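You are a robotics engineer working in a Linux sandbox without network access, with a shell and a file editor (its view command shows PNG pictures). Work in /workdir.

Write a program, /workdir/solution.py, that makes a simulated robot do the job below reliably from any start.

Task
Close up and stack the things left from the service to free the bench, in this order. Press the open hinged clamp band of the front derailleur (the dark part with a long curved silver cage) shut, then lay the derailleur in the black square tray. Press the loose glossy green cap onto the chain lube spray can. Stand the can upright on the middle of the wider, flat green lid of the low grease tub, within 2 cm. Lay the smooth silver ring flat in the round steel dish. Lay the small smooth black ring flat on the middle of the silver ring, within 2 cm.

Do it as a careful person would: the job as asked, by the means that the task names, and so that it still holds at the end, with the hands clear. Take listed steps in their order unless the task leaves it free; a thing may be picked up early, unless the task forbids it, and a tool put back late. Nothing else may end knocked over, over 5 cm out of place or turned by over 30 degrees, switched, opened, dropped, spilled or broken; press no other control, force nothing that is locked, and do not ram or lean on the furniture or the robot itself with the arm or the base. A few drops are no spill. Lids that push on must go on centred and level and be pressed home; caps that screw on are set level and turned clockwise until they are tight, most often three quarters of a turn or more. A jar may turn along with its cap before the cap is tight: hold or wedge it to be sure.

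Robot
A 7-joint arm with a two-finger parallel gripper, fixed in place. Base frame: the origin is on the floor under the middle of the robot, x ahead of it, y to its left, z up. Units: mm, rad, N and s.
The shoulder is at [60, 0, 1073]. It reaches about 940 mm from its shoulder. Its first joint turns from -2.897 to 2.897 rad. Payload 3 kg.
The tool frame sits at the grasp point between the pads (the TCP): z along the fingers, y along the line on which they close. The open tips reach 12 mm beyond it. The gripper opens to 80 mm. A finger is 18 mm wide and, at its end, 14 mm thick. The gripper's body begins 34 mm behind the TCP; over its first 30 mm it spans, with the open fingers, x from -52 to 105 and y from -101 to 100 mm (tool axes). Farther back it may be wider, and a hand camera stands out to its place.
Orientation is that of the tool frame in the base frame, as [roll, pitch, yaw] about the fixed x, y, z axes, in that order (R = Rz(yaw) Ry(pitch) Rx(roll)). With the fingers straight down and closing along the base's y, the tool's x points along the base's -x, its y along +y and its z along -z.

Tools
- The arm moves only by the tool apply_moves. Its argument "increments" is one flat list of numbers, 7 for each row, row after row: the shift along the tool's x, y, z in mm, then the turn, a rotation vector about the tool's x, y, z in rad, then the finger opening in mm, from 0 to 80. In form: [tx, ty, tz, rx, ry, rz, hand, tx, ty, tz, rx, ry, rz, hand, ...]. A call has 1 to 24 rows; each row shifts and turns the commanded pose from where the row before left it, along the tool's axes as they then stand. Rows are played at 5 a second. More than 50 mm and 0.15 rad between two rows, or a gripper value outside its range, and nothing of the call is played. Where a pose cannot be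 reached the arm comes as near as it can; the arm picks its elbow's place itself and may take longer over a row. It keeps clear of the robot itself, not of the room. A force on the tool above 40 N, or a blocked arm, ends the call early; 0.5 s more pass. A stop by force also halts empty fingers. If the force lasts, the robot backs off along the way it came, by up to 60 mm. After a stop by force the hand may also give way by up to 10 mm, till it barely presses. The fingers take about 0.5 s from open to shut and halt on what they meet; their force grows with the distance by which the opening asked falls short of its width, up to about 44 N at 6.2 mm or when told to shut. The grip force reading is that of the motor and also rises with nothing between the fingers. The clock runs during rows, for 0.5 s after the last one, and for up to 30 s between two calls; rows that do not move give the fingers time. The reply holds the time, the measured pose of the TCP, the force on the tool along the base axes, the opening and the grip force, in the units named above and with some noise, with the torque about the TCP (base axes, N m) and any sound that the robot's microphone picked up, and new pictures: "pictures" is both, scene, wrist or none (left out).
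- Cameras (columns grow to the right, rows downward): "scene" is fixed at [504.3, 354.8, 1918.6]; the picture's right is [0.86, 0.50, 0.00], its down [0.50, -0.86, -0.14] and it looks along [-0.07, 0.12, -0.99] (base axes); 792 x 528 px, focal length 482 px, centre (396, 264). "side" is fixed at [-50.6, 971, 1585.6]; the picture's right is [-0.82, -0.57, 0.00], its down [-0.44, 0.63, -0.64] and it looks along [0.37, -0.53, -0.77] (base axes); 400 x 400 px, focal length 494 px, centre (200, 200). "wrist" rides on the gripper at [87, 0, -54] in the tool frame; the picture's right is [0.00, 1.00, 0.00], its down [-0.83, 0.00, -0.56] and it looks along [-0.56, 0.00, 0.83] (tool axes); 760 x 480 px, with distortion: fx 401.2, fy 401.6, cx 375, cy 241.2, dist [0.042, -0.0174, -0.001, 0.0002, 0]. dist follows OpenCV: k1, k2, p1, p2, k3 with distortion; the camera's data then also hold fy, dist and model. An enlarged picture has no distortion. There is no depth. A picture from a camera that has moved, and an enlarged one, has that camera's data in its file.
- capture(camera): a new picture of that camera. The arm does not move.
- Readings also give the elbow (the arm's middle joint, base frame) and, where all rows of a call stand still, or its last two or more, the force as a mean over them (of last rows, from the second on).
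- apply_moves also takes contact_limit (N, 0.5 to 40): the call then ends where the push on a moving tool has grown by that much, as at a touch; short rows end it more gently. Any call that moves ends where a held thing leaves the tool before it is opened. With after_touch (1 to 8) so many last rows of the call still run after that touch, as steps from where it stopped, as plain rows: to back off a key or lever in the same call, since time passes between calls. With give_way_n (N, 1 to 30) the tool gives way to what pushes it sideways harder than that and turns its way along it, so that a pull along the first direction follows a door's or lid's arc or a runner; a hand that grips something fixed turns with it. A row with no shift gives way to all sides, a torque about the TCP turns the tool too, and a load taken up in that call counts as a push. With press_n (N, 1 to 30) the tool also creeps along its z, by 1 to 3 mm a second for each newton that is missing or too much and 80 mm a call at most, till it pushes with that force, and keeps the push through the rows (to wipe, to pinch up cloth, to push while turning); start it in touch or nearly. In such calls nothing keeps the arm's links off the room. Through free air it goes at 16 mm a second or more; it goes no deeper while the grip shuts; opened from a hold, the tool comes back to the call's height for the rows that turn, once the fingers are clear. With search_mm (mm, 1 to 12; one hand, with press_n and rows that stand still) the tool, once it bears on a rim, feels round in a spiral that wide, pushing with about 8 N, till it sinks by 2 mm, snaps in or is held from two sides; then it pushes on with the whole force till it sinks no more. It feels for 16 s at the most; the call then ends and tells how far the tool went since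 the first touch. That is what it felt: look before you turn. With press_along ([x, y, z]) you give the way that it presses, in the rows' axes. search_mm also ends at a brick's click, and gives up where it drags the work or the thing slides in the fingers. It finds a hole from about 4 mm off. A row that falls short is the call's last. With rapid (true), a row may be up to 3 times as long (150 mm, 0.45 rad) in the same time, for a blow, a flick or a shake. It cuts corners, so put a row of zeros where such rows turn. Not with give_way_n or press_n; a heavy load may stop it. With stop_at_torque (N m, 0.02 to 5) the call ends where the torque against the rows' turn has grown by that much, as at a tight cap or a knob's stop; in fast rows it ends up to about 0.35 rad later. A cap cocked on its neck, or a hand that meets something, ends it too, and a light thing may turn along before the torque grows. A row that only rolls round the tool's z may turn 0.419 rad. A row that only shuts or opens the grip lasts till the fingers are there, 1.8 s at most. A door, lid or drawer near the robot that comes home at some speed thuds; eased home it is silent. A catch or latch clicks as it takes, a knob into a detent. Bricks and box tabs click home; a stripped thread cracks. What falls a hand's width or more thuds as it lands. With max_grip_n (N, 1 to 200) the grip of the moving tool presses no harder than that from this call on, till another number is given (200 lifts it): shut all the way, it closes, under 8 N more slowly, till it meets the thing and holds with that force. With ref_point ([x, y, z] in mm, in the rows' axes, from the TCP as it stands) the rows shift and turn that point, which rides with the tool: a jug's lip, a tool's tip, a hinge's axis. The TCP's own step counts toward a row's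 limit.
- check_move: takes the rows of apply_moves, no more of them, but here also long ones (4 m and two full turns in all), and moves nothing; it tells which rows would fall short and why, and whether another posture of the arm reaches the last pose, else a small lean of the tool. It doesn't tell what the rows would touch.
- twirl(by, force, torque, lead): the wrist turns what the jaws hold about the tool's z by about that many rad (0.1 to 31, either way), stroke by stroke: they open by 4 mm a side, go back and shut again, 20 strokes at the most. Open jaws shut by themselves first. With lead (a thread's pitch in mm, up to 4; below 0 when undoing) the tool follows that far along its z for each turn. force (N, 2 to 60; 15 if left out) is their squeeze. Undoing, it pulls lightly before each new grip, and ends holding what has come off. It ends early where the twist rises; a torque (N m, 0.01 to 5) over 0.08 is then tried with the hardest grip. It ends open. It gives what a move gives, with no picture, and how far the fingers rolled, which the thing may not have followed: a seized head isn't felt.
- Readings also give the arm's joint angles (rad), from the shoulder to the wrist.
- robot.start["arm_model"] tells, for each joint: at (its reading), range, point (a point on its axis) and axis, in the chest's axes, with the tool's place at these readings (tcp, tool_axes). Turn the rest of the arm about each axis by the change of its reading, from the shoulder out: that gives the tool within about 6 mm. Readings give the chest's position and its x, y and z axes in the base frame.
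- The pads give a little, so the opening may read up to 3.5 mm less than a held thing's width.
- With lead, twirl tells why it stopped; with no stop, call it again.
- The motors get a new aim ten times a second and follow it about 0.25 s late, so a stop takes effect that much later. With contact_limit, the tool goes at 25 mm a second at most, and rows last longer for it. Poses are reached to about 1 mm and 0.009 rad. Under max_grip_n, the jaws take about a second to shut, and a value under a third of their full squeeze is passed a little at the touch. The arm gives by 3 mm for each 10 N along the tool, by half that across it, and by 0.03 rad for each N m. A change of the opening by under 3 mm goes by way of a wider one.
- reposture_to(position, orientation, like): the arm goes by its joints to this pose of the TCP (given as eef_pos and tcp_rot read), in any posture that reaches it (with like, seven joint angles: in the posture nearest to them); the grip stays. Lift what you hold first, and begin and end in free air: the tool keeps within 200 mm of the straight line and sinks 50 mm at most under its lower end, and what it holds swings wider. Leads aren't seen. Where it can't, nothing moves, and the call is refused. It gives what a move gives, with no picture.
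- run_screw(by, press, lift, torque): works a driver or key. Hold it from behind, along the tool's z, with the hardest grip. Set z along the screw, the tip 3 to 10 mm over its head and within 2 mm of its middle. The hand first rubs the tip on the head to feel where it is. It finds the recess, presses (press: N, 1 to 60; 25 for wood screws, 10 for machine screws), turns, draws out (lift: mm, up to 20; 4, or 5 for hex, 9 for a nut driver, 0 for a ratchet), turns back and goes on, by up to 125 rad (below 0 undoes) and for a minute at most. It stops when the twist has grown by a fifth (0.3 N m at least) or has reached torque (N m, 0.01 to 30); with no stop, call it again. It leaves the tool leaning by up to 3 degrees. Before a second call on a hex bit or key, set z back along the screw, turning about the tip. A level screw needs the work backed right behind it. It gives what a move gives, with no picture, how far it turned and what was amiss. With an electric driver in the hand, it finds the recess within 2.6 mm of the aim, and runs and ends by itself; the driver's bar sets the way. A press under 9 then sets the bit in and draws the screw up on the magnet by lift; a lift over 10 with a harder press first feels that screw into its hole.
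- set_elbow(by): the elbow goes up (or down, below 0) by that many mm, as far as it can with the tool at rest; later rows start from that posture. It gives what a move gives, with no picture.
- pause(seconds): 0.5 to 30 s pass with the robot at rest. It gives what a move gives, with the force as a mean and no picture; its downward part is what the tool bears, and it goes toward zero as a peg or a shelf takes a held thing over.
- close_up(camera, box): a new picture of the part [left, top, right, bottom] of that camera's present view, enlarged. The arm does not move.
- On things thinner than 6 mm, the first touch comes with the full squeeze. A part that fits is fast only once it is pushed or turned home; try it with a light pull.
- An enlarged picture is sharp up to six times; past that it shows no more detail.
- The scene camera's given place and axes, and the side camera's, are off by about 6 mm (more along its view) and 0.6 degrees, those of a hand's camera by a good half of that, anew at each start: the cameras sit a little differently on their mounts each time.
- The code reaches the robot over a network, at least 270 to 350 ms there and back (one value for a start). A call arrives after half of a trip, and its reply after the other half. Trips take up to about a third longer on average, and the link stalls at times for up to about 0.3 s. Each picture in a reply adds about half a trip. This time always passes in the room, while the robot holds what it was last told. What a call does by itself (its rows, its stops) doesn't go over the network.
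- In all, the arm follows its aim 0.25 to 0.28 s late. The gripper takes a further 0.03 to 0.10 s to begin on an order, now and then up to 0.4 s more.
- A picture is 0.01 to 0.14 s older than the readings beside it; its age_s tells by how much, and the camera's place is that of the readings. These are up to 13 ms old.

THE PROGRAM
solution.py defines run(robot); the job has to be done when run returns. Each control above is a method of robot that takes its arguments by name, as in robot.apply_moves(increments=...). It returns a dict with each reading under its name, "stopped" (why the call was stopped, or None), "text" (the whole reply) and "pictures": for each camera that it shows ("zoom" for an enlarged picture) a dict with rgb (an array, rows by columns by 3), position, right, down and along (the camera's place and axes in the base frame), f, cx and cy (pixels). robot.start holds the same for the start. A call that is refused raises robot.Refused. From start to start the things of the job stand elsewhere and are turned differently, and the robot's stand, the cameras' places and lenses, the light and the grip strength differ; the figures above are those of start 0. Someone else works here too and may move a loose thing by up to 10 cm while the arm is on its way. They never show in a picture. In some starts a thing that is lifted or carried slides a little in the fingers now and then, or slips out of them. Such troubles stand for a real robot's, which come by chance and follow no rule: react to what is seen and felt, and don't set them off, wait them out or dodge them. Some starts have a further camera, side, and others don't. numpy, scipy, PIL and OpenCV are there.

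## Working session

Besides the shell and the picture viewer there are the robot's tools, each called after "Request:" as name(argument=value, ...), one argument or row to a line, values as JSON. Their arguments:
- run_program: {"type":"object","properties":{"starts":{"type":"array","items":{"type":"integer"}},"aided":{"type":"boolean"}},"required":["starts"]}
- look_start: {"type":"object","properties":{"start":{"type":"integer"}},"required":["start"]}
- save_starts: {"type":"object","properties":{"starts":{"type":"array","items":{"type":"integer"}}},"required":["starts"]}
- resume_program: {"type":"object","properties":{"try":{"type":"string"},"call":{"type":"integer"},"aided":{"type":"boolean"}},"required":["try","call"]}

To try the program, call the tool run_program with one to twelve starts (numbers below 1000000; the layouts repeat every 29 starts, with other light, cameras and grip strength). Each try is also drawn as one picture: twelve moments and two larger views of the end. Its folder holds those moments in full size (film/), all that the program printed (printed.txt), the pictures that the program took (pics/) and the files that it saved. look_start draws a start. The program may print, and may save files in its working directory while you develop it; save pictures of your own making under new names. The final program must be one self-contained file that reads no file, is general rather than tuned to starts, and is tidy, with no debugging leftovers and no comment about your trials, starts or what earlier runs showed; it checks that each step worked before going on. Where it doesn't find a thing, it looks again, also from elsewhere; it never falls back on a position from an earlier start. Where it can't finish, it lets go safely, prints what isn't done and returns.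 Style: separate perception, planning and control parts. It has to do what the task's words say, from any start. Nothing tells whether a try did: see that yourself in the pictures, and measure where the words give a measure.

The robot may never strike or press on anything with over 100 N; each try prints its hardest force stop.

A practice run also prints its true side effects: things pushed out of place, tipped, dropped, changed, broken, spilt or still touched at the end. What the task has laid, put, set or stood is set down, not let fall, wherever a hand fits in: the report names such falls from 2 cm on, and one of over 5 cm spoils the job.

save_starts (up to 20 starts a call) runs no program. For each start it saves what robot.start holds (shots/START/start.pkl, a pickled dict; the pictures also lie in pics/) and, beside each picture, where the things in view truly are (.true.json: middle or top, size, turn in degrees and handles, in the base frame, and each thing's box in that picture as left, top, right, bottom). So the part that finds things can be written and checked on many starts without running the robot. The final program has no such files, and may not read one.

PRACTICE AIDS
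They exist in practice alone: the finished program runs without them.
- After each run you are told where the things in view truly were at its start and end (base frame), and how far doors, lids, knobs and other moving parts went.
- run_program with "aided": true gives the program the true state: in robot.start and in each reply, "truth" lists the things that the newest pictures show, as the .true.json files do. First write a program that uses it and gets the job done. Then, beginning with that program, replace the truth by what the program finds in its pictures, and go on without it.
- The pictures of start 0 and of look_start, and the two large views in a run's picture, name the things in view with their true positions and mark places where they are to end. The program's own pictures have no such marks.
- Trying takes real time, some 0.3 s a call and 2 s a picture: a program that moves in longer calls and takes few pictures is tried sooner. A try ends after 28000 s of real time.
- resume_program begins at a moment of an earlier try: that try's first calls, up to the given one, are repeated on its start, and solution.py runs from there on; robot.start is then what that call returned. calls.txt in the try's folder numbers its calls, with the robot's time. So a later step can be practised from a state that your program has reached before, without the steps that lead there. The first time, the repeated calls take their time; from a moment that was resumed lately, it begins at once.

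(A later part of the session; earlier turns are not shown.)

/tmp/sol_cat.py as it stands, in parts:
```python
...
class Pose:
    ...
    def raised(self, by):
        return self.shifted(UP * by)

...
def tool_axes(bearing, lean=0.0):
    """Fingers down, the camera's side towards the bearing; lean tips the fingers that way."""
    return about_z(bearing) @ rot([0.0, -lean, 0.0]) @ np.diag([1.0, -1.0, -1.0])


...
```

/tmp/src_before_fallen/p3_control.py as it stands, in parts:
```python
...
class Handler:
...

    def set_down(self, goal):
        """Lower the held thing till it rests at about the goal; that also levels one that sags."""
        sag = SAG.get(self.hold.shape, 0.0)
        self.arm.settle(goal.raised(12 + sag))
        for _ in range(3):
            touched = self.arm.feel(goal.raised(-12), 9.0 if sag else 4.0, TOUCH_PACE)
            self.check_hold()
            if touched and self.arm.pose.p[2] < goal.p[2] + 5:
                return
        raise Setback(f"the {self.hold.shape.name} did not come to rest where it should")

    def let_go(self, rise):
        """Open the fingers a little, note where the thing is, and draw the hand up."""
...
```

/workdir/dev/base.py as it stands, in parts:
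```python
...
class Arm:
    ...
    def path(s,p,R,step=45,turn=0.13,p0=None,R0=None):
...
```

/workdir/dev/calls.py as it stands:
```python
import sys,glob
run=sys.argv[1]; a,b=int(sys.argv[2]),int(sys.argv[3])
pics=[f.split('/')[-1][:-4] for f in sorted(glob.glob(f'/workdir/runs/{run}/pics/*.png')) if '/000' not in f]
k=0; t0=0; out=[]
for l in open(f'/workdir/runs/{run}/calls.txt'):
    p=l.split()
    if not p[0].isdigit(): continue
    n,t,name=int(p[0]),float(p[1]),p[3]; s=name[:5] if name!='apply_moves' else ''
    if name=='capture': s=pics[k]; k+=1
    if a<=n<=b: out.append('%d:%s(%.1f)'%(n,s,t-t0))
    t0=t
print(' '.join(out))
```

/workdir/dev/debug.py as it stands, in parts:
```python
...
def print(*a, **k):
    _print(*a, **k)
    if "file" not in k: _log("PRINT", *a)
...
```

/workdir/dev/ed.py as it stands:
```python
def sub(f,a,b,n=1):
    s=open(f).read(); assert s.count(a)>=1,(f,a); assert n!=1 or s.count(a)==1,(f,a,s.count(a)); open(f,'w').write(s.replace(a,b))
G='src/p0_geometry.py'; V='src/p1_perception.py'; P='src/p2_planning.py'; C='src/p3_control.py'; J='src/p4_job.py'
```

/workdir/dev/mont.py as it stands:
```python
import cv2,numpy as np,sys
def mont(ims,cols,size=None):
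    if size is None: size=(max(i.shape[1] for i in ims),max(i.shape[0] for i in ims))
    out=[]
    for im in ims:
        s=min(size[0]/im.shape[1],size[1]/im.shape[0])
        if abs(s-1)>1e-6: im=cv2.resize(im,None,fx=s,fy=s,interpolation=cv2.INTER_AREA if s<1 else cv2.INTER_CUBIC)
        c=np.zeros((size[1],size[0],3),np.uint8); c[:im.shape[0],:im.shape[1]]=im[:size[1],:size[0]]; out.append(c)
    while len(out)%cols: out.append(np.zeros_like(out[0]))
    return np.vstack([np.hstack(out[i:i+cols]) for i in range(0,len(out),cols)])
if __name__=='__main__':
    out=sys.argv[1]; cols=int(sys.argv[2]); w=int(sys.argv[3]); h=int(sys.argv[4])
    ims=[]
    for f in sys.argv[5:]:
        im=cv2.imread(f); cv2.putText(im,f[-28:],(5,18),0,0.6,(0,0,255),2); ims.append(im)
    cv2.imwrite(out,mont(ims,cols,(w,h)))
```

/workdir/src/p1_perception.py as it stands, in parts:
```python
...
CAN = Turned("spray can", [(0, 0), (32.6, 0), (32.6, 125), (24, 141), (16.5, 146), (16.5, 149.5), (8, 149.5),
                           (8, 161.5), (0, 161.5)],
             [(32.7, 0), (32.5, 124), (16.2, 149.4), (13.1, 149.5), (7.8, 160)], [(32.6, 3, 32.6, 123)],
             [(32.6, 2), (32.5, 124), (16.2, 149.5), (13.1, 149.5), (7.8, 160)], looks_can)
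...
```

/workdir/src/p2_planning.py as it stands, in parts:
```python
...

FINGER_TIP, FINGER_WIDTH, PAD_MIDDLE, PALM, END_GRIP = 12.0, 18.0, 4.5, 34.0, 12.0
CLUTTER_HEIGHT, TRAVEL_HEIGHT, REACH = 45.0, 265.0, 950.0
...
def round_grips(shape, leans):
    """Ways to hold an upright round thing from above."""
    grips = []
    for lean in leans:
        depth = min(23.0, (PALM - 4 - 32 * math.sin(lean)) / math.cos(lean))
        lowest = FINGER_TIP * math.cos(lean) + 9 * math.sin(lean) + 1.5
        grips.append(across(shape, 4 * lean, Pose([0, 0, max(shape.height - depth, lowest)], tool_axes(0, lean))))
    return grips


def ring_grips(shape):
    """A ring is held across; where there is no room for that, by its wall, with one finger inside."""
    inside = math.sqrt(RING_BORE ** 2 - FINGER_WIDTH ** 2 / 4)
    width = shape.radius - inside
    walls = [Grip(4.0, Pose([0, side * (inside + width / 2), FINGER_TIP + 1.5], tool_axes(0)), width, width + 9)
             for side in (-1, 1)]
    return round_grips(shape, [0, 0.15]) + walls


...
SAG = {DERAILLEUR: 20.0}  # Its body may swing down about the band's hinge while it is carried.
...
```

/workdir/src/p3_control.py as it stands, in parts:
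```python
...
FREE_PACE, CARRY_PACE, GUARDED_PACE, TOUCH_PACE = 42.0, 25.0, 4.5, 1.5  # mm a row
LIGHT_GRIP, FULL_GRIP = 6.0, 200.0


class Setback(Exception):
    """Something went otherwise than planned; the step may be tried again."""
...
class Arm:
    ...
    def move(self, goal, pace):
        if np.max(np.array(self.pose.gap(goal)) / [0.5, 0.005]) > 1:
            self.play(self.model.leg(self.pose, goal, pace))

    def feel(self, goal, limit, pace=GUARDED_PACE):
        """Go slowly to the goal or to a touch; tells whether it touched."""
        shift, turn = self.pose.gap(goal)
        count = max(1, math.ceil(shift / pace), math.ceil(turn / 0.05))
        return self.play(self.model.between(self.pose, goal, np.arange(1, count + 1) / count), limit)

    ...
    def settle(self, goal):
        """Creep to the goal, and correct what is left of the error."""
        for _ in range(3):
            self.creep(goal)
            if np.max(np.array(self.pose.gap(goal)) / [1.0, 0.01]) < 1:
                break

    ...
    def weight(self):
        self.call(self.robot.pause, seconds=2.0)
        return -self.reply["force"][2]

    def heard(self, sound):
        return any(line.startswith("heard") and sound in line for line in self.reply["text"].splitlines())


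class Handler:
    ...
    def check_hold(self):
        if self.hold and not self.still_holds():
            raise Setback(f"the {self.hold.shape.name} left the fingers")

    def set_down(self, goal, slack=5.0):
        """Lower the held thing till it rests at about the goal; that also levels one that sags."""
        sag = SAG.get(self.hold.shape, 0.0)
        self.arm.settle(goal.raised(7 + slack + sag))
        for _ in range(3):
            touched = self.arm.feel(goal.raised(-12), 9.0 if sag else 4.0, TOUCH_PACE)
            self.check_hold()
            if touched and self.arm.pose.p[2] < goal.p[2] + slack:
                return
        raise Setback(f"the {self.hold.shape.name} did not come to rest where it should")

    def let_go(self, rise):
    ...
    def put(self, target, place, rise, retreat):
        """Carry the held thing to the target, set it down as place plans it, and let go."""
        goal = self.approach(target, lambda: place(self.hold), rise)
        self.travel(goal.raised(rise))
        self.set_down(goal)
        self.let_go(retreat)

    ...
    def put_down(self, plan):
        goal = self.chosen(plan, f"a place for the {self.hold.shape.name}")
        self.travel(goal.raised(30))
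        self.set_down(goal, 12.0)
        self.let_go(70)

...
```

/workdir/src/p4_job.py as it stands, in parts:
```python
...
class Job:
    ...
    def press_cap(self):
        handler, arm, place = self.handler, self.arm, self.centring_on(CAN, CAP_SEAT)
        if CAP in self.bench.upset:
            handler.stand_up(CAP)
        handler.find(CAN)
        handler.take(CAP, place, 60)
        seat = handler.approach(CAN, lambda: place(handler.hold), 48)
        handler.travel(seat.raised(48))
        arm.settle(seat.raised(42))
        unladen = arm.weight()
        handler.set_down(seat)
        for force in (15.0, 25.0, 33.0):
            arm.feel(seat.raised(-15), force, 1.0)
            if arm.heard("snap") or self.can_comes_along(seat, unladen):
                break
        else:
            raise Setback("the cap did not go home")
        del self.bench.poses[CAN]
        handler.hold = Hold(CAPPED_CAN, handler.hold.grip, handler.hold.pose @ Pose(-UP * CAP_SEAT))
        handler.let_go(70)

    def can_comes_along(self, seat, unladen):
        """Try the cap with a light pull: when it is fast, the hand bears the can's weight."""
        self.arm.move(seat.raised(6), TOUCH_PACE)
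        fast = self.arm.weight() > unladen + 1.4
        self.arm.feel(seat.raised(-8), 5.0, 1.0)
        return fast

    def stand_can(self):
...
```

```bash
cd /workdir && cat runs/039_start110/printed.txt; python dev/calls.py 039_start110 130 400; echo; cat runs/039_start111/printed.txt; python dev/calls.py 039_start111 40 400; cat dev/debug.py
```

```text
lay the black ring on the silver ring: stopped in row 1: the force on the tool passed its limit at 40 N (the readings are from after the stop); the commanded pose is now the measured one
All steps are done.
130:(1.0) 131:(1.1) 132:161_wrist(0.3) 133:(3.9) 134:(1.0) 135:164_wrist(0.3) 136:(6.1) 137:(1.0) 138:167_wrist(0.3) 139:(9.6) 140:(1.7) 141:repos(1.6) 142:(1.6) 143:173_wrist(0.3) 144:(2.4) 145:(1.1) 146:(2.8) 147:(2.4) 148:(1.5) 149:(2.0) 150:(2.0) 151:(5.2) 152:(1.0) 153:184_wrist(0.3) 154:(2.4) 155:(1.6) 156:(1.2) 157:(1.5) 158:(3.1) 159:(1.7) 160:(2.0) 161:(1.3) 162:(5.4) 163:repos(1.6) 164:(1.0) 165:197_wrist(0.3) 166:(3.7) 167:(1.0) 168:200_wrist(0.3) 169:(3.6) 170:202_wrist(0.3) 171:(2.7) 172:(3.3) 173:(1.4) 174:207_wrist(0.3) 175:(4.1) 176:(1.8) 177:(3.0) 178:(1.4) 179:(2.0) 180:(1.9) 181:(3.9) 182:(1.0) 183:(1.0) 184:218_wrist(0.3) 185:(1.8) 186:(3.6) 187:(1.1) 188:(1.0) 189:(3.0) 190:(1.6) 191:(2.1) 192:(1.4) 193:227_wrist(0.3) 194:(5.4) 195:(2.8) 196:(1.1) 197:232_wrist(0.3) 198:(3.7) 199:(3.5) 200:235_wrist(0.3) 201:(3.6) 202:(1.0) 203:(1.8) 204:(1.6) 205:pause(2.8) 206:(1.7) 207:(2.8) 208:244_wrist(0.3) 209:(9.2) 210:246_wrist(0.4) 211:(3.3) 212:(1.0) 213:(1.8) 214:(2.5) 215:(1.4) 216:(2.0) 217:(2.2) 218:(3.0) 219:(1.1) 220:(1.0) 221:258_wrist(0.3) 222:(2.7) 223:(2.9) 224:(1.0) 225:(2.8) 226:(1.7) 227:(2.0) 228:(1.4) 229:266_wrist(0.3) 230:(3.5) 231:(5.0) 232:repos(1.9) 233:(1.0) 234:272_wrist(0.3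) 235:(13.0) 236:(1.5) 237:repos(1.8) 238:(1.0) 239:277_wrist(0.3) 240:pause(4.8)

press the cap onto the can: stopped in row 11: the held thing left the tool; the commanded pose is now the measured one
press the cap onto the can: stopped in row 8: the held thing left the tool; the commanded pose is now the measured one
lay the silver ring in the dish: the fingers did not close on the silver ring
All steps are done.
40:052_wrist(0.3) 41:053_scene(2.3) 42:(3.4) 43:055_wrist(0.4) 44:(7.9) 45:(1.6) 46:(1.1) 47:060_wrist(0.3) 48:(6.4) 49:set_e(1.3) 50:repos(1.6) 51:(1.1) 52:066_wrist(0.3) 53:(4.5) 54:(1.1) 55:070_wrist(0.3) 56:(12.5) 57:(2.6) 58:074_wrist(0.3) 59:(6.1) 60:(1.1) 61:(1.1) 62:(5.0) 63:(1.6) 64:(1.6) 65:(4.5) 66:(1.4) 67:(2.1) 68:(4.2) 69:(1.1) 70:089_wrist(0.3) 71:(7.1) 72:(1.0) 73:092_wrist(0.3) 74:(3.7) 75:(1.1) 76:096_wrist(0.3) 77:(11.0) 78:(2.8) 79:100_wrist(0.3) 80:(5.4) 81:(1.0) 82:(2.9) 83:(2.0) 84:(1.4) 85:(2.1) 86:(3.0) 87:(4.5) 88:(1.0) 89:112_wrist(0.4) 90:(1.7) 91:(2.2) 92:(1.0) 93:(5.7) 94:(2.0) 95:(1.6) 96:(2.1) 97:(1.6) 98:(1.9) 99:(2.7) 100:(1.0) 101:125_wrist(0.4) 102:(8.9) 103:(4.1) 104:set_e(1.5) 105:(1.1) 106:131_wrist(0.3) 107:(6.0) 108:(1.0) 109:134_wrist(0.3) 110:(4.3) 111:(3.2) 112:138_wrist(0.3) 113:(3.2) 114:(1.1) 115:(2.8) 116:(2.6) 117:(1.5) 118:(2.0) 119:(3.0) 120:pause(2.8) 121:(1.5) 122:(5.6) 123:(2.5) 124:(1.0) 125:152_wrist(0.3) 126:(8.6) 127:(2.9) 128:(1.0) 129:157_wrist(0.3) 130:(9.6) 131:repos(1.6) 132:(1.0) 133:162_wrist(0.3) 134:(5.7) 135:(1.0) 136:165_wrist(0.3) 137:(7.2) 138:(3.2) 139:169_wrist(0.3) 140:(6.3) 141:(1.1) 142:(2.8) 143:(2.4) 144:(1.5) 145:(2.0) 146:(2.5) 147:pause(2.8) 148:(1.8) 149:(5.7) 150:(2.6) 151:set_e(1.4) 152:repos(1.7) 153:(1.0) 154:185_wrist(0.3) 155:(8.9) 156:(3.0) 157:repos(1.8) 158:(1.0) 159:191_wrist(0.3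) 160:(9.2) 161:(1.0) 162:194_wrist(0.3) 163:(5.6) 164:(1.1) 165:198_wrist(0.3) 166:(6.9) 167:(1.6) 168:(3.2) 169:202_wrist(0.4) 170:(7.0) 171:(1.0) 172:(2.8) 173:(2.5) 174:(1.4) 175:(2.0) 176:(3.2) 177:(5.1) 178:(1.0) 179:213_wrist(0.3) 180:(2.4) 181:(1.3) 182:(1.0) 183:(1.3) 184:pause(2.8) 185:(2.2) 186:(1.0) 187:(2.7) 188:(2.8) 189:(1.6) 190:(2.1) 191:(1.2) 192:(1.3) 193:(1.2) 194:(1.1) 195:230_wrist(0.3) 196:(4.5) 197:(1.0) 198:233_wrist(0.4) 199:(5.2) 200:(1.1) 201:237_wrist(0.3) 202:(2.9) 203:(1.7) 204:240_wrist(0.3) 205:(2.9) 206:(2.8) 207:(2.5) 208:(1.4) 209:(2.0) 210:(1.7) 211:(4.5) 212:(1.0) 213:249_wrist(0.3) 214:(2.1) 215:(1.4) 216:(2.9) 217:(1.4) 218:(2.1) 219:(1.2) 220:257_wrist(0.3) 221:(4.2) 222:(1.0) 223:260_wrist(0.3) 224:(2.1) 225:(2.8) 226:repos(1.6) 227:(1.0) 228:265_wrist(0.3) 229:(3.1) 230:(3.5) 231:269_wrist(0.3) 232:(3.0) 233:(1.0) 234:(1.9) 235:(4.8) 236:(1.4) 237:pause(2.9) 238:(2.8) 239:(4.5) 240:repos(1.5) 241:(1.1) 242:280_wrist(0.3) 243:(3.7) 244:(1.2) 245:284_wrist(0.4) 246:(2.2) 247:(3.0) 248:repos(1.7) 249:(1.1) 250:289_wrist(0.3) 251:(2.8) 252:(3.3) 253:(1.4) 254:293_wrist(0.3) 255:(3.0) 256:(1.0) 257:(1.9) 258:(2.4) 259:(1.5) 260:(2.0) 261:(2.0) 262:(4.4) 263:(1.1) 264:304_wrist(0.3) 265:(2.2) 266:(1.1) 267:(3.8) 268:(2.9) 269:(1.6) 270:(2.0) 271:(1.5) 272:312_wrist(0.3) 273:(3.5) 274:repos(1.6) 275:(3.2) 276:316_wrist(0.3) 277:(4.7) 278:(3.5) 279:319_wrist(0.3) 280:(3.3) 281:(1.8) 282:(2.7) 283:(1.4) 284:(2.1) 285:(2.1) 286:(3.7) 287:(1.0) 288:(1.1) 289:330_wrist(0.3) 290:(2.4) 291:(1.0) 292:(2.9) 293:(2.8) 294:(1.6) 295:(2.1) 296:(1.4) 297:338_wrist(0.3) 298:(3.6) 299:(5.0) 300:(1.1) 301:343_wrist(0.3) 302:(6.8) 303:(5.7) 304:(1.8) 305:(1.0) 306:348_wrist(0.4) 307:pause(4.7)


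# ---------------------------------------------------------------- development logging
import time as _t, pickle as _pk
_LOG = open("log.txt", "w")
_T0 = _t.time()
def _log(*a): print("%5.0f" % (_t.time() - _T0), *a, file=_LOG, flush=True)
_NAMES = {"derailleur": "front derailleur", "black tray": "gear tray", "spray can": "chain lube can", "capped spray can": "chain lube can",
          "grease tub": "grease tub lid", "silver ring": "headset cup", "steel dish": "parts dish", "black ring": "headset spacer", "green cap": "lid"}
_TRUTH = {}; _JOB = []
def _f(v, n=1): return "[" + " ".join(("%." + str(n) + "f") % x for x in v) + "]"
class _Spy:
    def __init__(s, r): s.r = r; s.start = r.start; s.Refused = r.Refused; s.n = 0; s.take(r.start)
    def take(s, rep):
        for t in rep.get("truth") or []:
            if t["name"] == "derailleur clamp band":
                if abs(t["now"] - _TRUTH.get("band", 100)) > 0.9: _log("      band truth", t["now"]); _TRUTH["band"] = t["now"]
            if t["name"] not in _NAMES.values(): continue
            if t["name"] == "gear tray" and "tilt" not in t: continue
            old = _TRUTH.get(t["name"]); _TRUTH[t["name"]] = t
            if "top" in t: t["centre"] = t["top"]
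            if old and "centre" in t and "centre" in old and (np.abs(np.array(t["centre"]) - old["centre"]).max() > 3 or abs((t.get("tilt") or 0) - (old.get("tilt") or 0)) > 2):
                far = "eef_pos" in rep and flat_distance(rep["eef_pos"], t["centre"]) > 50
                if _JOB and _JOB[0].handler.hold and _NAMES[_JOB[0].handler.hold.shape.name] == t["name"]: continue
                _log("      TRUTH-MOVED" if far else "      truth", t["name"], t["centre"], t.get("yaw"), "tilt", t.get("tilt"), "was", old["centre"])
    def held(s, rep):
        h = _JOB and _JOB[0].handler.hold
        if not h or "eef_pos" not in rep: return ""
        t = [t for t in rep.get("truth") or [] if t["name"] == _NAMES[h.shape.name]]
        if not t: return ""
        tool = Pose(rep["eef_pos"], Rotation.from_euler("xyz", rep["tcp_rot"]).as_matrix()); b = tool @ h.pose
        mid = b.world([0, 0, {"derailleur": 18.4, "capped spray can": 81}.get(h.shape.name, h.shape.height / 2)])
        return "| HELD true-tool %s true-belief %s tilt %s/%.0f" % (_f(tool.local(t[0]["centre"]), 0), _f(np.array(t[0]["centre"]) - mid, 0), t[0].get("tilt"), math.degrees(b.tilt))
    def __getattr__(s, name):
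        def call(**k):
            rep = getattr(s.r, name)(**k); s.n += 1
            extra = [l for l in rep.get("text", "").splitlines() if l.startswith("heard") or "reach" in l]
            if name == "capture": _log("#%d capture" % s.n, k["camera"], "eef", _f(_JOB[0].arm.pose.p))
            elif "eef_pos" in rep:
                _log("#%d" % s.n, name[:5], "%2d" % (len(k.get("increments", [])) // 7), k.get("contact_limit", ""), "t%.0f" % rep["time_s"], _f(rep["eef_pos"]), "F", _f(rep["force"]), "op", rep["opening"], "q", _f(rep["joint angles"], 1),
                     ("touch" if "as much as was asked" in (rep["stopped"] or "") else "STOP " + rep["stopped"][:200] if rep["stopped"] else ""), *extra, s.held(rep))
            s.take(rep)
            return rep
        return call
def _wrap(cls, name, show):
    old = getattr(cls, name)
    def new(self, *a, **k):
        out = old(self, *a, **k); show(self, out, *a); return out
    setattr(cls, name, new)
def _seen(bench, out, view, shape, *a):
    if out is None: return _log("   NOT seen", shape.name); 
    t = _TRUTH.get(_NAMES[shape.name]); err = ""
    if t: err = "err " + _f(out.p[:2] - np.array(t.get("centre", t.get("top"))[:2]))
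    _log("   seen", shape.name, _f(out.p), "yaw %.0f tilt %.0f" % (math.degrees(out.yaw), math.degrees(out.tilt)), "match %.2f share %.2f" % shape_support(view, shape, out), err)
_wrap(Bench, "recognise", _seen)
_wrap(Job, "__init__", lambda j, *a: (_JOB.append(j), _log("   camera", _f(j.handler.camera.p, 2), _f(rotvec(j.handler.camera.R), 5))))
_wrap(Bench, "leads", lambda b, out, view, shape, *a: _log("   leads", shape.name, *[_f(s.pose.p[:2], 0) + "%.2f" % (s.match + s.score) for s in out[:3]]))
_wrap(Planner, "best", lambda p, out, *a: _log("   plan %.2f" % out[0], *([_f(p.model.split(out[1]), 2)] if len(out) > 1 else [])))
def _wrapf(name, show):
    old = globals()[name]
    def new(*a, **k):
        out = old(*a, **k); show(out, *a); return out
    globals()[name] = new
_wrapf("calibrate", lambda out, *a: _log("   calibrate", out and (_f(out[0].p), _f(rotvec(out[0].R), 4), "%.2f" % out[1])))
_wrapf("band_opening", lambda out, *a: _log("   band %.0f" % math.degrees(out)))
_wrapf("held_pose", lambda out, view, shape, expected, tool: _log("   held", shape.name, "shift", _f((out.p - expected.p) @ tool.R), "turn %.3f" % out.gap(expected)[1], "match %.2f -> %.2f" % (shape_support(view, shape, expected)[0], shape_support(view, shape, out)[0])))
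_print = print
def print(*a, **k):
    _print(*a, **k)
    if "file" not in k: _log("PRINT", *a)
_run = run
def run(robot):
    _run(_Spy(robot))
    _log("end")
```

```bash
cd /workdir && cat > solution.py <<'EOF'
import numpy as np
from scipy.spatial.transform import Rotation
def run(robot):
    def show(r):
        R=Rotation.from_euler("xyz",r["tcp_rot"]).as_matrix()
        print(r["eef_pos"],r["tcp_rot"],r["force"],r["torque"],r["opening"],[l for l in r["text"].splitlines() if l.startswith(("heard","stopped"))],[(t["name"],t["centre"],t.get("tilt"),((np.array(t["centre"])-r["eef_pos"])@R).round(1).tolist()) for t in r["truth"] if "centre" in t and np.linalg.norm(np.array(t["centre"])-r["eef_pos"])<110])
    show(robot.start)
    r=robot.capture(camera="wrist")
    r=robot.apply_moves(increments=[0,0,0,0,0,0,0]*3,max_grip_n=6.0,pictures="wrist"); show(r)
    r=robot.apply_moves(increments=[0,0,0,0,0,0,0]*3,max_grip_n=200.0,pictures="wrist"); show(r)
EOF
```

```text
(no output)
```

Request:
resume_program(
  try="039_start110",
  call=203,
  aided=true,
)

```text
start 110: the program ran to its end; ended at 482 s after 3 calls; force stops 1, the hardest at 40 N; side effects: headset spacer is still touched; picture: runs/043_start110/film.png
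truly, at the start (base frame, mm): derailleur clamp band middle [601.0, -84.0, 798.0], turned to 100.0 degrees (shut 0.0, open 100.0); front derailleur middle [631.0, -115.0, 778.0], turned -98.0 degrees; gear tray top [758.0, -302.0, 763.0], turned -89.0 degrees; chain lube can middle [539.0, 701.0, 841.0], turned -20.0 degrees; grease tub lid middle [695.0, 410.0, 802.0], turned -90.0 degrees; headset cup middle [654.0, 20.0, 766.0], turned -100.0 degrees; parts dish top [655.0, 240.0, 774.0], turned -90.0 degrees; headset spacer middle [559.0, 113.0, 765.0], turned -95.0 degrees; lid middle [560.0, 390.0, 783.0], turned -90.0 degrees
truly, at the end (base frame, mm): derailleur clamp band middle [751.0, -294.0, 790.0], turned to -0.0 degrees (shut 0.0, open 100.0); front derailleur middle [775.0, -308.0, 782.0], turned -29.0 degrees; gear tray top [759.0, -302.0, 763.0], turned -89.0 degrees; chain lube can middle [696.0, 409.0, 890.0], turned -50.0 degrees; grease tub lid middle [695.0, 410.0, 802.0], turned -90.0 degrees; headset cup middle [654.0, 241.0, 780.0], turned -85.0 degrees; parts dish top [655.0, 240.0, 774.0], turned -90.0 degrees; headset spacer middle [558.0, 113.0, 765.0], turned -95.0 degrees; steel parts dish middle [655.0, 240.0, 781.0], turned -90.0 degrees; worn brake pad middle [826.0, 107.0, 765.0], turned -100.0 degrees; left pedal spindle middle [842.0, 175.0, 772.0], turned to -0.0 degrees (shut 0.0, open 360.0); left pedal middle [830.0, 230.0, 772.0], turned -78.0 degrees; 16-tooth sprocket middle [830.0, -10.0, 761.0], turned -90.0 degrees; new brake pad middle [885.0, 106.0, 765.0], turned -91.0 degrees; grease tub middle [695.0, 410.0, 782.0], turned -90.0 degrees; lid middle [696.0, 409.0, 962.0], turned -45.0 degrees
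truly, parts that move: derailleur clamp band turns from 0 (shut) to 100 (open) degrees: 100 at the start, -0 to 100 on the way, -0 at the end; derailleur cage slides from 0 (shut) to 12 (open) mm: -0 at the start, -0 to -0 on the way, -0 at the end; derailleur cable arm turns from 0 (shut) to 25 (open) degrees: -0 at the start, -0 to -0 on the way, -0 at the end; left pedal spindle turns from 0 (shut) to 360 (open) degrees: -0 at the start, -0 to -0 on the way, -0 at the end; kickstand foot slides from 0 (shut) to 40 (open) mm: 0 at the start, 0 to 0 on the way, 0 at the end; bell lever turns from 0 (shut) to 20 (open) degrees: -0 at the start, -0 to -0 on the way, -0 at the end; kickstand lock collar turns from 0 (shut) to 180 (open) degrees: -0 at the start, -0 to -0 on the way, -0 at the end
[558.0, 112.6, 772.1] [-3.142, 0.0, -2.098] [0.1, 0.4, 0.2] [0.01, 0.02, -0.01] 49.5 [] [('headset spacer', [559.0, 113.0, 765.0], 0, [-0.8, -0.7, 7.1])]
[557.8, 112.5, 772.2] [3.14, 0.0, -2.098] [0.1, -0.2, 0.8] [-0.01, 0.04, -0.02] 43.2 ['stopped in row 1: the force on the tool passed its limit at 40 N (the readings are from after the stop); the commanded pose is now the measured one'] [('headset spacer', [559.0, 113.0, 765.0], 0, [-1.0, -0.8, 7.2])]
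[558.0, 112.6, 772.1] [-3.142, 0.0, -2.098] [0.7, 0.4, -0.1] [0.02, 0.0, -0.03] 34.0 [] [('headset spacer', [558.0, 113.0, 765.0], 0, [-0.3, 0.2, 7.1])]
```

Request:
resume_program(
  try="039_start111",
  call=234,
  aided=true,
)

```text
start 111: the program ran to its end; ended at 586 s after 3 calls; force stops 0; side effects: lubricant can/cap on the floor; headset cup is still touched; picture: runs/044_start111/film.png
truly, at the start (base frame, mm): derailleur clamp band middle [593.0, 147.0, 798.0], turned to 100.0 degrees (shut 0.0, open 100.0); front derailleur middle [614.0, 186.0, 778.0], turned 11.0 degrees; gear tray top [835.0, 72.0, 763.0], turned -145.0 degrees; chain lube can middle [123.0, 704.0, 841.0], turned -109.0 degrees; grease tub lid middle [272.0, 499.0, 802.0], turned -45.0 degrees; headset cup middle [474.0, 88.0, 766.0], turned 80.0 degrees; parts dish top [396.0, 355.0, 774.0], turned -139.0 degrees; headset spacer middle [351.0, 176.0, 765.0], turned 128.0 degrees; derailleur cage middle [649.0, 178.0, 802.0], slid to -0.0 (shut 0.0, open 12.0); steel parts dish middle [396.0, 355.0, 781.0], turned -139.0 degrees; derailleur cable arm middle [629.0, 273.0, 798.0], turned to -0.0 degrees (shut 0.0, open 25.0)
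truly, at the end (base frame, mm): derailleur clamp band middle [814.0, 57.0, 790.0], turned to 0.1 degrees (shut 0.0, open 100.0); front derailleur middle [840.0, 64.0, 782.0], turned 14.0 degrees; gear tray top [835.0, 72.0, 763.0], turned -145.0 degrees; chain lube can middle [124.0, 703.0, 841.0], turned -109.0 degrees; grease tub lid middle [272.0, 499.0, 802.0], turned -45.0 degrees; headset cup middle [473.0, 89.0, 766.0], turned 79.0 degrees; parts dish top [396.0, 355.0, 774.0], turned -139.0 degrees; headset spacer middle [351.0, 176.0, 765.0], turned 128.0 degrees; steel parts dish middle [396.0, 355.0, 781.0], turned -139.0 degrees; 16-tooth sprocket middle [665.0, 297.0, 761.0], turned -45.0 degrees; worn brake pad middle [579.0, 377.0, 765.0], turned -55.0 degrees; jockey wheel middle [778.0, 105.0, 767.0], turned -25.0 degrees; new brake pad middle [622.0, 418.0, 765.0], turned -46.0 degrees; left pedal spindle middle [542.0, 436.0, 772.0], turned to -0.0 degrees (shut 0.0, open 360.0); gear tray middle [835.0, 72.0, 777.0], turned -145.0 degrees; jockey wheel middle [832.0, 150.0, 767.0], turned -45.0 degrees
truly, parts that move: derailleur clamp band turns from 0 (shut) to 100 (open) degrees: 100 at the start, -0 to 100 on the way, 0.1 at the end; derailleur cage slides from 0 (shut) to 12 (open) mm: -0 at the start, -0 to -0 on the way, -0 at the end; derailleur cable arm turns from 0 (shut) to 25 (open) degrees: -0 at the start, -0 to -0 on the way, -0 at the end; left pedal spindle turns from 0 (shut) to 360 (open) degrees: -0 at the start, -0 to -0 on the way, -0 at the end; bell lever turns from 0 (shut) to 20 (open) degrees: -0 at the start, -0 to -0 on the way, -0 at the end; right pedal spindle turns from 0 (shut) to 360 (open) degrees: -0 at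 the start, -0 to -0 on the way, -0 at the end; lamp key slides from 0 (shut) to 2 (open) mm: -0 at the start, -0 to -0 on the way, -0 at the end; kickstand foot slides from 0 (shut) to 40 (open) mm: 0 at the start, 0 to 0 on the way, 0 at the end
[473.3, 89.0, 777.3] [3.141, -0.152, -2.614] [0.1, 0.0, 0.0] [0.0, -0.01, 0.0] 59.2 [] [('headset cup', [474.0, 88.0, 766.0], 0, [-1.8, -1.2, 11.2])]
[473.2, 89.0, 777.1] [3.141, -0.152, -2.614] [0.6, -0.1, 0.1] [0.01, 0.01, -0.02] 43.6 [] [('headset cup', [473.0, 89.0, 766.0], 0, [-1.5, 0.1, 11.0])]
[473.2, 89.0, 777.1] [3.141, -0.152, -2.614] [0.0, 0.1, 0.0] [-0.01, -0.01, -0.01] 43.5 [] [('headset cup', [473.0, 89.0, 766.0], 0, [-1.5, 0.1, 11.0])]
```

```bash
cd /workdir && python dev/mont.py view/m1.png 2 570 360 runs/039_start111/pics/265_wrist.png runs/039_start111/pics/269_wrist.png runs/039_start111/pics/280_wrist.png runs/039_start111/pics/293_wrist.png && cat > solution.py <<'EOF'
import numpy as np
from scipy.spatial.transform import Rotation
def run(robot):
    def show(r):
        R=Rotation.from_euler("xyz",r["tcp_rot"]).as_matrix()
        print(r["eef_pos"],r["force"],r["torque"],r["opening"],[l[:60] for l in r["text"].splitlines() if l.startswith(("heard","stopped"))])
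    show(robot.start)
    for k in range(3):
        r=robot.apply_moves(increments=[0,0,0,0,0,0,0]*3,max_grip_n=6.0); show(r)
        r=robot.apply_moves(increments=[0,0,0,0,0,0,49.7]*3,max_grip_n=200.0); show(r)
    for k in range(4):
        r=robot.apply_moves(increments=[0,0,0.4,0,0,0,49.7]+[0,0,0,0,0,0,49.7]*3); show(r)
        r=robot.apply_moves(increments=[0,0,0,0,0,0,0]*3,max_grip_n=6.0); show(r)
        r=robot.apply_moves(increments=[0,0,0,0,0,0,49.7]*3,max_grip_n=200.0); show(r)
EOF
```

```text
(no output)
```

View /workdir/view/m1.png

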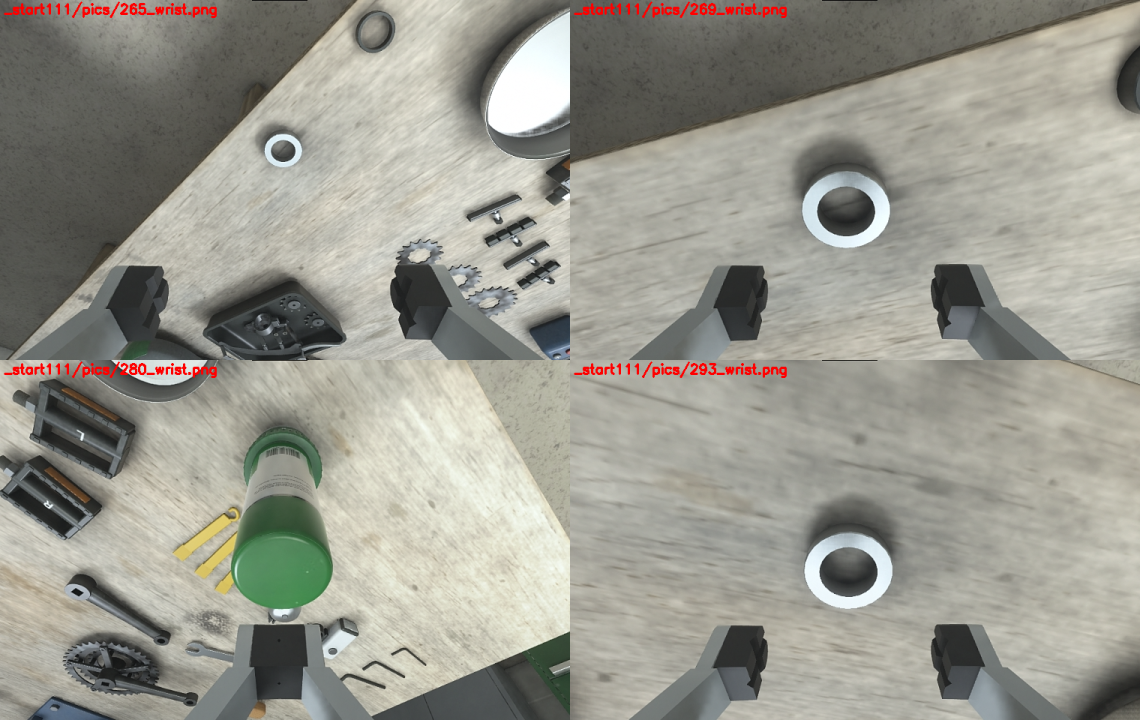

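Request:
resume_program(
  try="039_start110",
  call=203,
)

```text
start 110: the program ran to its end; ended at 512 s after 18 calls; force stops 2, the hardest at 40 N; side effects: none; picture: runs/045_start110/film.png
truly, at the start (base frame, mm): derailleur clamp band middle [601.0, -84.0, 798.0], turned to 100.0 degrees (shut 0.0, open 100.0); front derailleur middle [631.0, -115.0, 778.0], turned -98.0 degrees; gear tray top [758.0, -302.0, 763.0], turned -89.0 degrees; chain lube can middle [539.0, 701.0, 841.0], turned -20.0 degrees; grease tub lid middle [695.0, 410.0, 802.0], turned -90.0 degrees; headset cup middle [654.0, 20.0, 766.0], turned -100.0 degrees; parts dish top [655.0, 240.0, 774.0], turned -90.0 degrees; headset spacer middle [559.0, 113.0, 765.0], turned -95.0 degrees; lid middle [560.0, 390.0, 783.0], turned -90.0 degrees
truly, at the end (base frame, mm): derailleur clamp band middle [751.0, -294.0, 790.0], turned to -0.0 degrees (shut 0.0, open 100.0); front derailleur middle [775.0, -308.0, 782.0], turned -29.0 degrees; gear tray top [759.0, -302.0, 763.0], turned -89.0 degrees; chain lube can middle [696.0, 409.0, 890.0], turned -50.0 degrees; grease tub lid middle [695.0, 410.0, 802.0], turned -90.0 degrees; headset cup middle [654.0, 241.0, 780.0], turned -85.0 degrees; parts dish top [655.0, 240.0, 774.0], turned -90.0 degrees; headset spacer middle [560.0, 113.0, 765.0], turned -96.0 degrees; steel parts dish middle [655.0, 240.0, 781.0], turned -90.0 degrees; worn brake pad middle [826.0, 107.0, 765.0], turned -100.0 degrees; left pedal spindle middle [842.0, 175.0, 772.0], turned to -0.0 degrees (shut 0.0, open 360.0); left pedal middle [830.0, 230.0, 772.0], turned -78.0 degrees; 16-tooth sprocket middle [830.0, -10.0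, 761.0], turned -90.0 degrees; new brake pad middle [885.0, 106.0, 765.0], turned -91.0 degrees; grease tub middle [695.0, 410.0, 782.0], turned -90.0 degrees; right pedal spindle middle [932.0, 185.0, 772.0], turned to -0.0 degrees (shut 0.0, open 360.0)
truly, parts that move: derailleur clamp band turns from 0 (shut) to 100 (open) degrees: 100 at the start, -0 to 100 on the way, -0 at the end; left pedal spindle turns from 0 (shut) to 360 (open) degrees: -0 at the start, -0 to -0 on the way, -0 at the end; right pedal spindle turns from 0 (shut) to 360 (open) degrees: -0 at the start, -0 to -0 on the way, -0 at the end
[558.0, 112.6, 772.1] [0.1, 0.4, 0.2] [0.01, 0.02, -0.01] 49.5 []
[558.3, 112.5, 772.1] [-0.9, -0.4, 3.3] [-0.02, -0.01, 0.03] 34.5 []
[558.4, 112.5, 772.1] [0.9, -0.2, 4.4] [0.03, 0.03, 0.02] 49.8 []
[557.8, 112.5, 772.1] [0.0, 0.7, 0.2] [-0.04, 0.02, -0.01] 37.2 ['stopped in row 1: the force on the tool passed its limit at ']
[557.8, 112.3, 772.1] [1.1, 0.3, -0.4] [0.03, 0.02, -0.02] 49.6 []
[557.8, 112.3, 772.1] [-0.1, -0.5, 0.7] [0.0, 0.04, 0.0] 34.6 []
[557.8, 112.3, 772.1] [-0.7, 0.2, -1.4] [-0.01, 0.02, -0.04] 49.6 []
[557.8, 112.3, 772.1] [0.5, -0.1, 0.5] [0.0, 0.0, -0.03] 49.6 []
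[558.4, 113.1, 772.3] [-0.6, -0.2, 0.9] [-0.01, 0.01, -0.03] 34.6 []
[558.4, 113.1, 772.3] [-0.6, -0.1, -0.4] [0.01, -0.05, -0.02] 49.7 []
[558.5, 112.7, 772.3] [-0.7, -0.6, 3.2] [-0.06, -0.07, -0.02] 49.7 []
[558.2, 112.1, 772.2] [-0.2, -0.6, 0.4] [-0.04, 0.01, 0.0] 37.8 ['stopped in row 1: the force on the tool passed its limit at ']
[558.6, 112.1, 772.2] [0.1, 0.1, -0.8] [0.01, -0.03, 0.02] 49.5 []
[558.5, 112.1, 772.2] [-0.1, -0.6, 0.2] [0.03, 0.0, 0.01] 49.5 []
[558.6, 112.1, 772.2] [-0.4, -0.8, 0.3] [-0.01, 0.0, 0.0] 34.4 []
[558.6, 112.1, 772.3] [0.0, -0.3, 0.5] [0.02, -0.01, -0.02] 49.8 []
[558.7, 112.1, 772.2] [-0.3, -0.6, 2.4] [0.01, 0.02, -0.03] 49.8 []
[559.0, 111.9, 772.4] [-0.5, 1.1, 3.5] [0.03, 0.07, 0.0] 34.6 []
[559.1, 112.0, 772.4] [-0.6, -0.2, 2.9] [0.02, 0.03, -0.02] 49.6 []
```

```bash
cd /workdir && grep -h "calibrate (" runs/0[23]*/log.txt | sed -E "s/.*'([0-9.]+)'\)/\1/" | python -c "
import sys,numpy as np
v=np.array([float(x) for x in sys.stdin]); v=np.unique(v); print(len(v),v.mean(),v.std(),np.sort(v).round(1))"
grep -h -B3 -A3 "op 34\.[0-9]" runs/03[0-4]*/log.txt | head -0
python - <<'EOF'
import glob,re
zs=[]
for f in glob.glob('/workdir/runs/0[23]*/log.txt'):
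    prev=None
    for l in open(f):
        m=re.search(r'#\d+ apply +(\d+) (\S*) t\d+ \[(\S+) (\S+) (\S+)\].* op (\S+) q',l)
        if m:
            op=float(m[6]); z=float(m[5])
            if prev and prev>45 and 33<op<36 and z<780: zs.append(z)
            prev=op
import numpy as np
print(len(zs),np.sort(np.unique(zs)))
EOF
```

```text
31 760.2132258064516 0.6184965491168987 [758.6 759.1 759.6 759.6 759.7 759.7 759.7 759.7 759.8 759.8 759.9 759.9
 760.  760.2 760.2 760.2 760.3 760.3 760.4 760.5 760.5 760.6 760.6 760.6
 760.6 760.6 760.8 761.  761.2 761.4 761.6]
6 [772.3 773.2 773.3 773.4 773.6]
```

```bash
cd /workdir && python dev/mont.py view/m1.png 2 570 360 runs/039_start112/pics/239_wrist.png runs/039_start112/pics/241_wrist.png runs/039_start112/pics/285_wrist.png runs/039_start112/pics/136_wrist.png && cat > solution.py <<'EOF'
import numpy as np
from scipy.spatial.transform import Rotation
def run(robot):
    def show(r):
        R=Rotation.from_euler("xyz",r["tcp_rot"]).as_matrix()
        print(r["eef_pos"],r["tcp_rot"],r["force"],r["opening"],[l[:50] for l in r["text"].splitlines() if l.startswith(("heard","stopped"))],[(t["name"],t["centre"],t.get("tilt"),((np.array(t["centre"])-r["eef_pos"])@R).round(0).tolist()) for t in r["truth"] if t["name"] in ("lid","chain lube can")])
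    show(robot.start)
    r=robot.apply_moves(increments=[0,0,0,0,0,0,0]*2,pictures="wrist"); show(r)
EOF
```

```text
(no output)
```

View /workdir/view/m1.png

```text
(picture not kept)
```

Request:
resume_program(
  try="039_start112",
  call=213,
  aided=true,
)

```text
start 112: the program ran to its end; ended at 527 s after 1 calls; force stops 0; side effects: lubricant can/cap is still touched; picture: runs/046_start112/film.png
truly, at the start (base frame, mm): derailleur clamp band middle [718.0, -81.0, 798.0], turned to 100.0 degrees (shut 0.0, open 100.0); front derailleur middle [691.0, -47.0, 778.0], turned 76.0 degrees; gear tray top [791.0, -240.0, 763.0], turned 170.0 degrees; chain lube can middle [662.0, 670.0, 841.0], turned 161.0 degrees; grease tub lid middle [695.0, 460.0, 802.0], turned -90.0 degrees; headset cup middle [510.0, 153.0, 766.0], turned 78.0 degrees; parts dish top [674.0, 294.0, 774.0], turned -21.0 degrees; headset spacer middle [505.0, 71.0, 765.0], turned -1.0 degrees; derailleur cable arm middle [619.0, 4.0, 798.0], turned to -0.0 degrees (shut 0.0, open 25.0)
truly, at the end (base frame, mm): derailleur clamp band middle [759.0, -272.0, 790.0], turned to -0.0 degrees (shut 0.0, open 100.0); front derailleur middle [780.0, -255.0, 782.0], turned 39.0 degrees; gear tray top [791.0, -240.0, 763.0], turned 170.0 degrees; chain lube can middle [695.0, 461.0, 890.0], turned 117.0 degrees; grease tub lid middle [695.0, 460.0, 802.0], turned -90.0 degrees; headset cup middle [510.0, 153.0, 766.0], turned 78.0 degrees; parts dish top [674.0, 294.0, 774.0], turned -21.0 degrees; headset spacer middle [505.0, 71.0, 765.0], turned -1.0 degrees; lid middle [695.0, 461.0, 962.0], turned -14.0 degrees; grease tub middle [695.0, 460.0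, 782.0], turned -90.0 degrees; tyre lever middle [848.0, 462.0, 764.0], turned -6.0 degrees; steel parts dish middle [674.0, 294.0, 781.0], turned -21.0 degrees; tyre lever middle [854.0, 499.0, 764.0], turned 1.0 degrees; tyre lever middle [860.0, 535.0, 764.0], turned 8.0 degrees; bell lever middle [826.0, 618.0, 777.0], turned to -0.0 degrees (shut 0.0, open 20.0); left pedal middle [830.0, 280.0, 772.0], turned -78.0 degrees
truly, parts that move: derailleur clamp band turns from 0 (shut) to 100 (open) degrees: 100 at the start, -0 to 100 on the way, -0 at the end; derailleur cable arm turns from 0 (shut) to 25 (open) degrees: -0 at the start, -0 to -0 on the way, -0 at the end; bell lever turns from 0 (shut) to 20 (open) degrees: -0 at the start, -0 to -0 on the way, -0 at the end; lamp key slides from 0 (shut) to 2 (open) mm: -0 at the start, -0 to -0 on the way, -0 at the end; derailleur cage slides from 0 (shut) to 12 (open) mm: -0 at the start, -0 to -0 on the way, -0 at the end; kickstand foot slides from 0 (shut) to 40 (open) mm: 0 at the start, 0 to 0 on the way, 0 at the end; kickstand lock collar turns from 0 (shut) to 180 (open) degrees: -0 at the start, -0 to -0 on the way, -0 at the end; left pedal spindle turns from 0 (shut) to 360 (open) degrees: -0 at the start, -0 to -0 on the way, -0 at the end
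[696.9, 460.3, 971.6] [3.136, -0.66, 0.0] [-0.3, 0.0, -1.6] 64.5 ['stopped in row 3: the force on the tool changed by'] [('chain lube can', [695.0, 461.0, 890.0], 0, [-52.0, -1.0, 63.0]), ('lid', [695.0, 461.0, 962.0], 0, [-7.0, -1.0, 6.0])]
[697.1, 460.4, 971.6] [3.137, -0.661, 0.0] [0.2, 0.1, -2.6] 64.5 [] [('chain lube can', [695.0, 461.0, 890.0], 0, [-52.0, -1.0, 63.0]), ('lid', [695.0, 461.0, 962.0], 0, [-8.0, -1.0, 6.0])]
```

```bash
cd /workdir && cp -r src /tmp/src_v2 && python - <<'EOF'
import sys; sys.path.insert(0,'dev')
from ed import *
sub(P,"lowest = FINGER_TIP * math.cos(lean) + 9 * math.sin(lean) + 1.5","lowest = FINGER_TIP * math.cos(lean) + 9 * math.sin(lean) + TIP_GAP")
sub(P,"FINGER_TIP + 1.5], tool_axes(0)), width, width + 9)","FINGER_TIP + TIP_GAP], tool_axes(0)), width, width + 9)")
sub(P,"FINGER_TIP, FINGER_WIDTH, PAD_MIDDLE, PALM, END_GRIP = 12.0, 18.0, 4.5, 34.0, 12.0",
      "FINGER_TIP, FINGER_WIDTH, PAD_MIDDLE, PALM, END_GRIP, TIP_GAP = 12.0, 18.0, 4.5, 34.0, 12.0, 2.4")
sub(C,"LIGHT_GRIP, FULL_GRIP = 6.0, 200.0\n","LIGHT_GRIP, FULL_GRIP = 6.0, 200.0\nSLIDE = 18.0  # How far a load may have slid in the fingers unseen.\n")
sub(C,'''    def set_down(self, goal, slack=5.0):
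        """Lower the held thing till it rests at about the goal; that also levels one that sags."""
        sag = SAG.get(self.hold.shape, 0.0)
        self.arm.settle(goal.raised(7 + slack + sag))
        for _ in range(3):
            touched = self.arm.feel(goal.raised(-12), 9.0 if sag else 4.0, TOUCH_PACE)
            self.check_hold()
            if touched and self.arm.pose.p[2] < goal.p[2] + slack:
                return
        raise Setback(f"the {self.hold.shape.name} did not come to rest where it should")
''','''    def set_down(self, goal):
        """Lower the held thing till it rests. More touches level one that sags; one that has slid stays higher."""
        sag = SAG.get(self.hold.shape, 0.0)
        self.arm.settle(goal.raised(SLIDE + 4 + sag))
        for _ in range(3):
            touched = self.arm.feel(goal.raised(-SLIDE), 9.0 if sag else 4.0, TOUCH_PACE)
            self.check_hold()
            if touched and self.arm.pose.p[2] < goal.p[2] + 5:
                return
        if not touched or self.arm.pose.p[2] > goal.p[2] + SLIDE:
            raise Setback(f"the {self.hold.shape.name} did not come to rest where it should")
''')
sub(C,"self.set_down(goal, 12.0)","self.set_down(goal)")
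sub(J,'''        unladen = arm.weight()
        handler.set_down(seat)
        for force in (15.0, 25.0, 33.0):
            arm.feel(seat.raised(-15), force, 1.0)
            if arm.heard("snap") or self.can_comes_along(seat, unladen):
                break
        else:
            raise Setback("the cap did not go home")
        del self.bench.poses[CAN]
''','''        unladen = arm.weight()
        if not self.cap_snaps_home(seat) and not self.can_comes_along(unladen):
            raise Setback("the cap did not go home")
        del self.bench.poses[CAN]
''')
sub(J,'''    def can_comes_along(self, seat, unladen):
        """Try the cap with a light pull: when it is fast, the hand bears the can's weight."""
        self.arm.move(seat.raised(6), TOUCH_PACE)
        fast = self.arm.weight() > unladen + 1.4
        self.arm.feel(seat.raised(-8), 5.0, 1.0)
        return fast
''','''    def cap_snaps_home(self, seat):
        """Set the cap on the can and press it, harder each time; tells whether it was heard to snap."""
        try:
            self.handler.set_down(seat)
            for force in (15.0, 25.0, 33.0):
                self.arm.feel(seat.raised(-SLIDE - 5), force, 1.0)
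                if self.arm.heard("snap"):
                    return True
        except Setback as setback:
            print(f"pressing the cap: {setback}")
        return False

    def can_comes_along(self, unladen):
        """Try the cap with a light pull: when it is fast, the hand bears the can's weight."""
        arm = self.arm
        self.handler.check_hold()
        arm.move(arm.pose.raised(12), TOUCH_PACE)
        fast = arm.weight() > unladen + 1.4
        if fast:
            arm.feel(arm.pose.raised(-30), 5.0, 1.0)
        return fast
''')
EOF
cat > solution.py <<'EOF'
import numpy as np
from scipy.spatial.transform import Rotation
def run(robot):
    def show(r):
        R=Rotation.from_euler("xyz",r["tcp_rot"]).as_matrix()
        print(r["eef_pos"],r["tcp_rot"],r["force"],r["opening"],[l[:50] for l in r["text"].splitlines() if l.startswith(("heard","stopped"))],[(t["name"],t["centre"],t.get("tilt")) for t in r["truth"] if t["name"] in ("lid","chain lube can")])
    r=robot.start; show(r)
    for f in (15.,25.,33.):
        R=Rotation.from_euler("xyz",r["tcp_rot"]).as_matrix()
        r=robot.apply_moves(increments=[*(R.T@[0,0,-1.0]),0,0,0,0]*24,contact_limit=f,pictures="wrist"); show(r)
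    r=robot.pause(seconds=2.0); print(r["force"])
    r=robot.apply_moves(increments=[*(R.T@[0,0,1.5]),0,0,0,0]*8,pictures="wrist"); show(r)
    r=robot.pause(seconds=2.0); print(r["force"])
EOF
```

```text
(no output)
```

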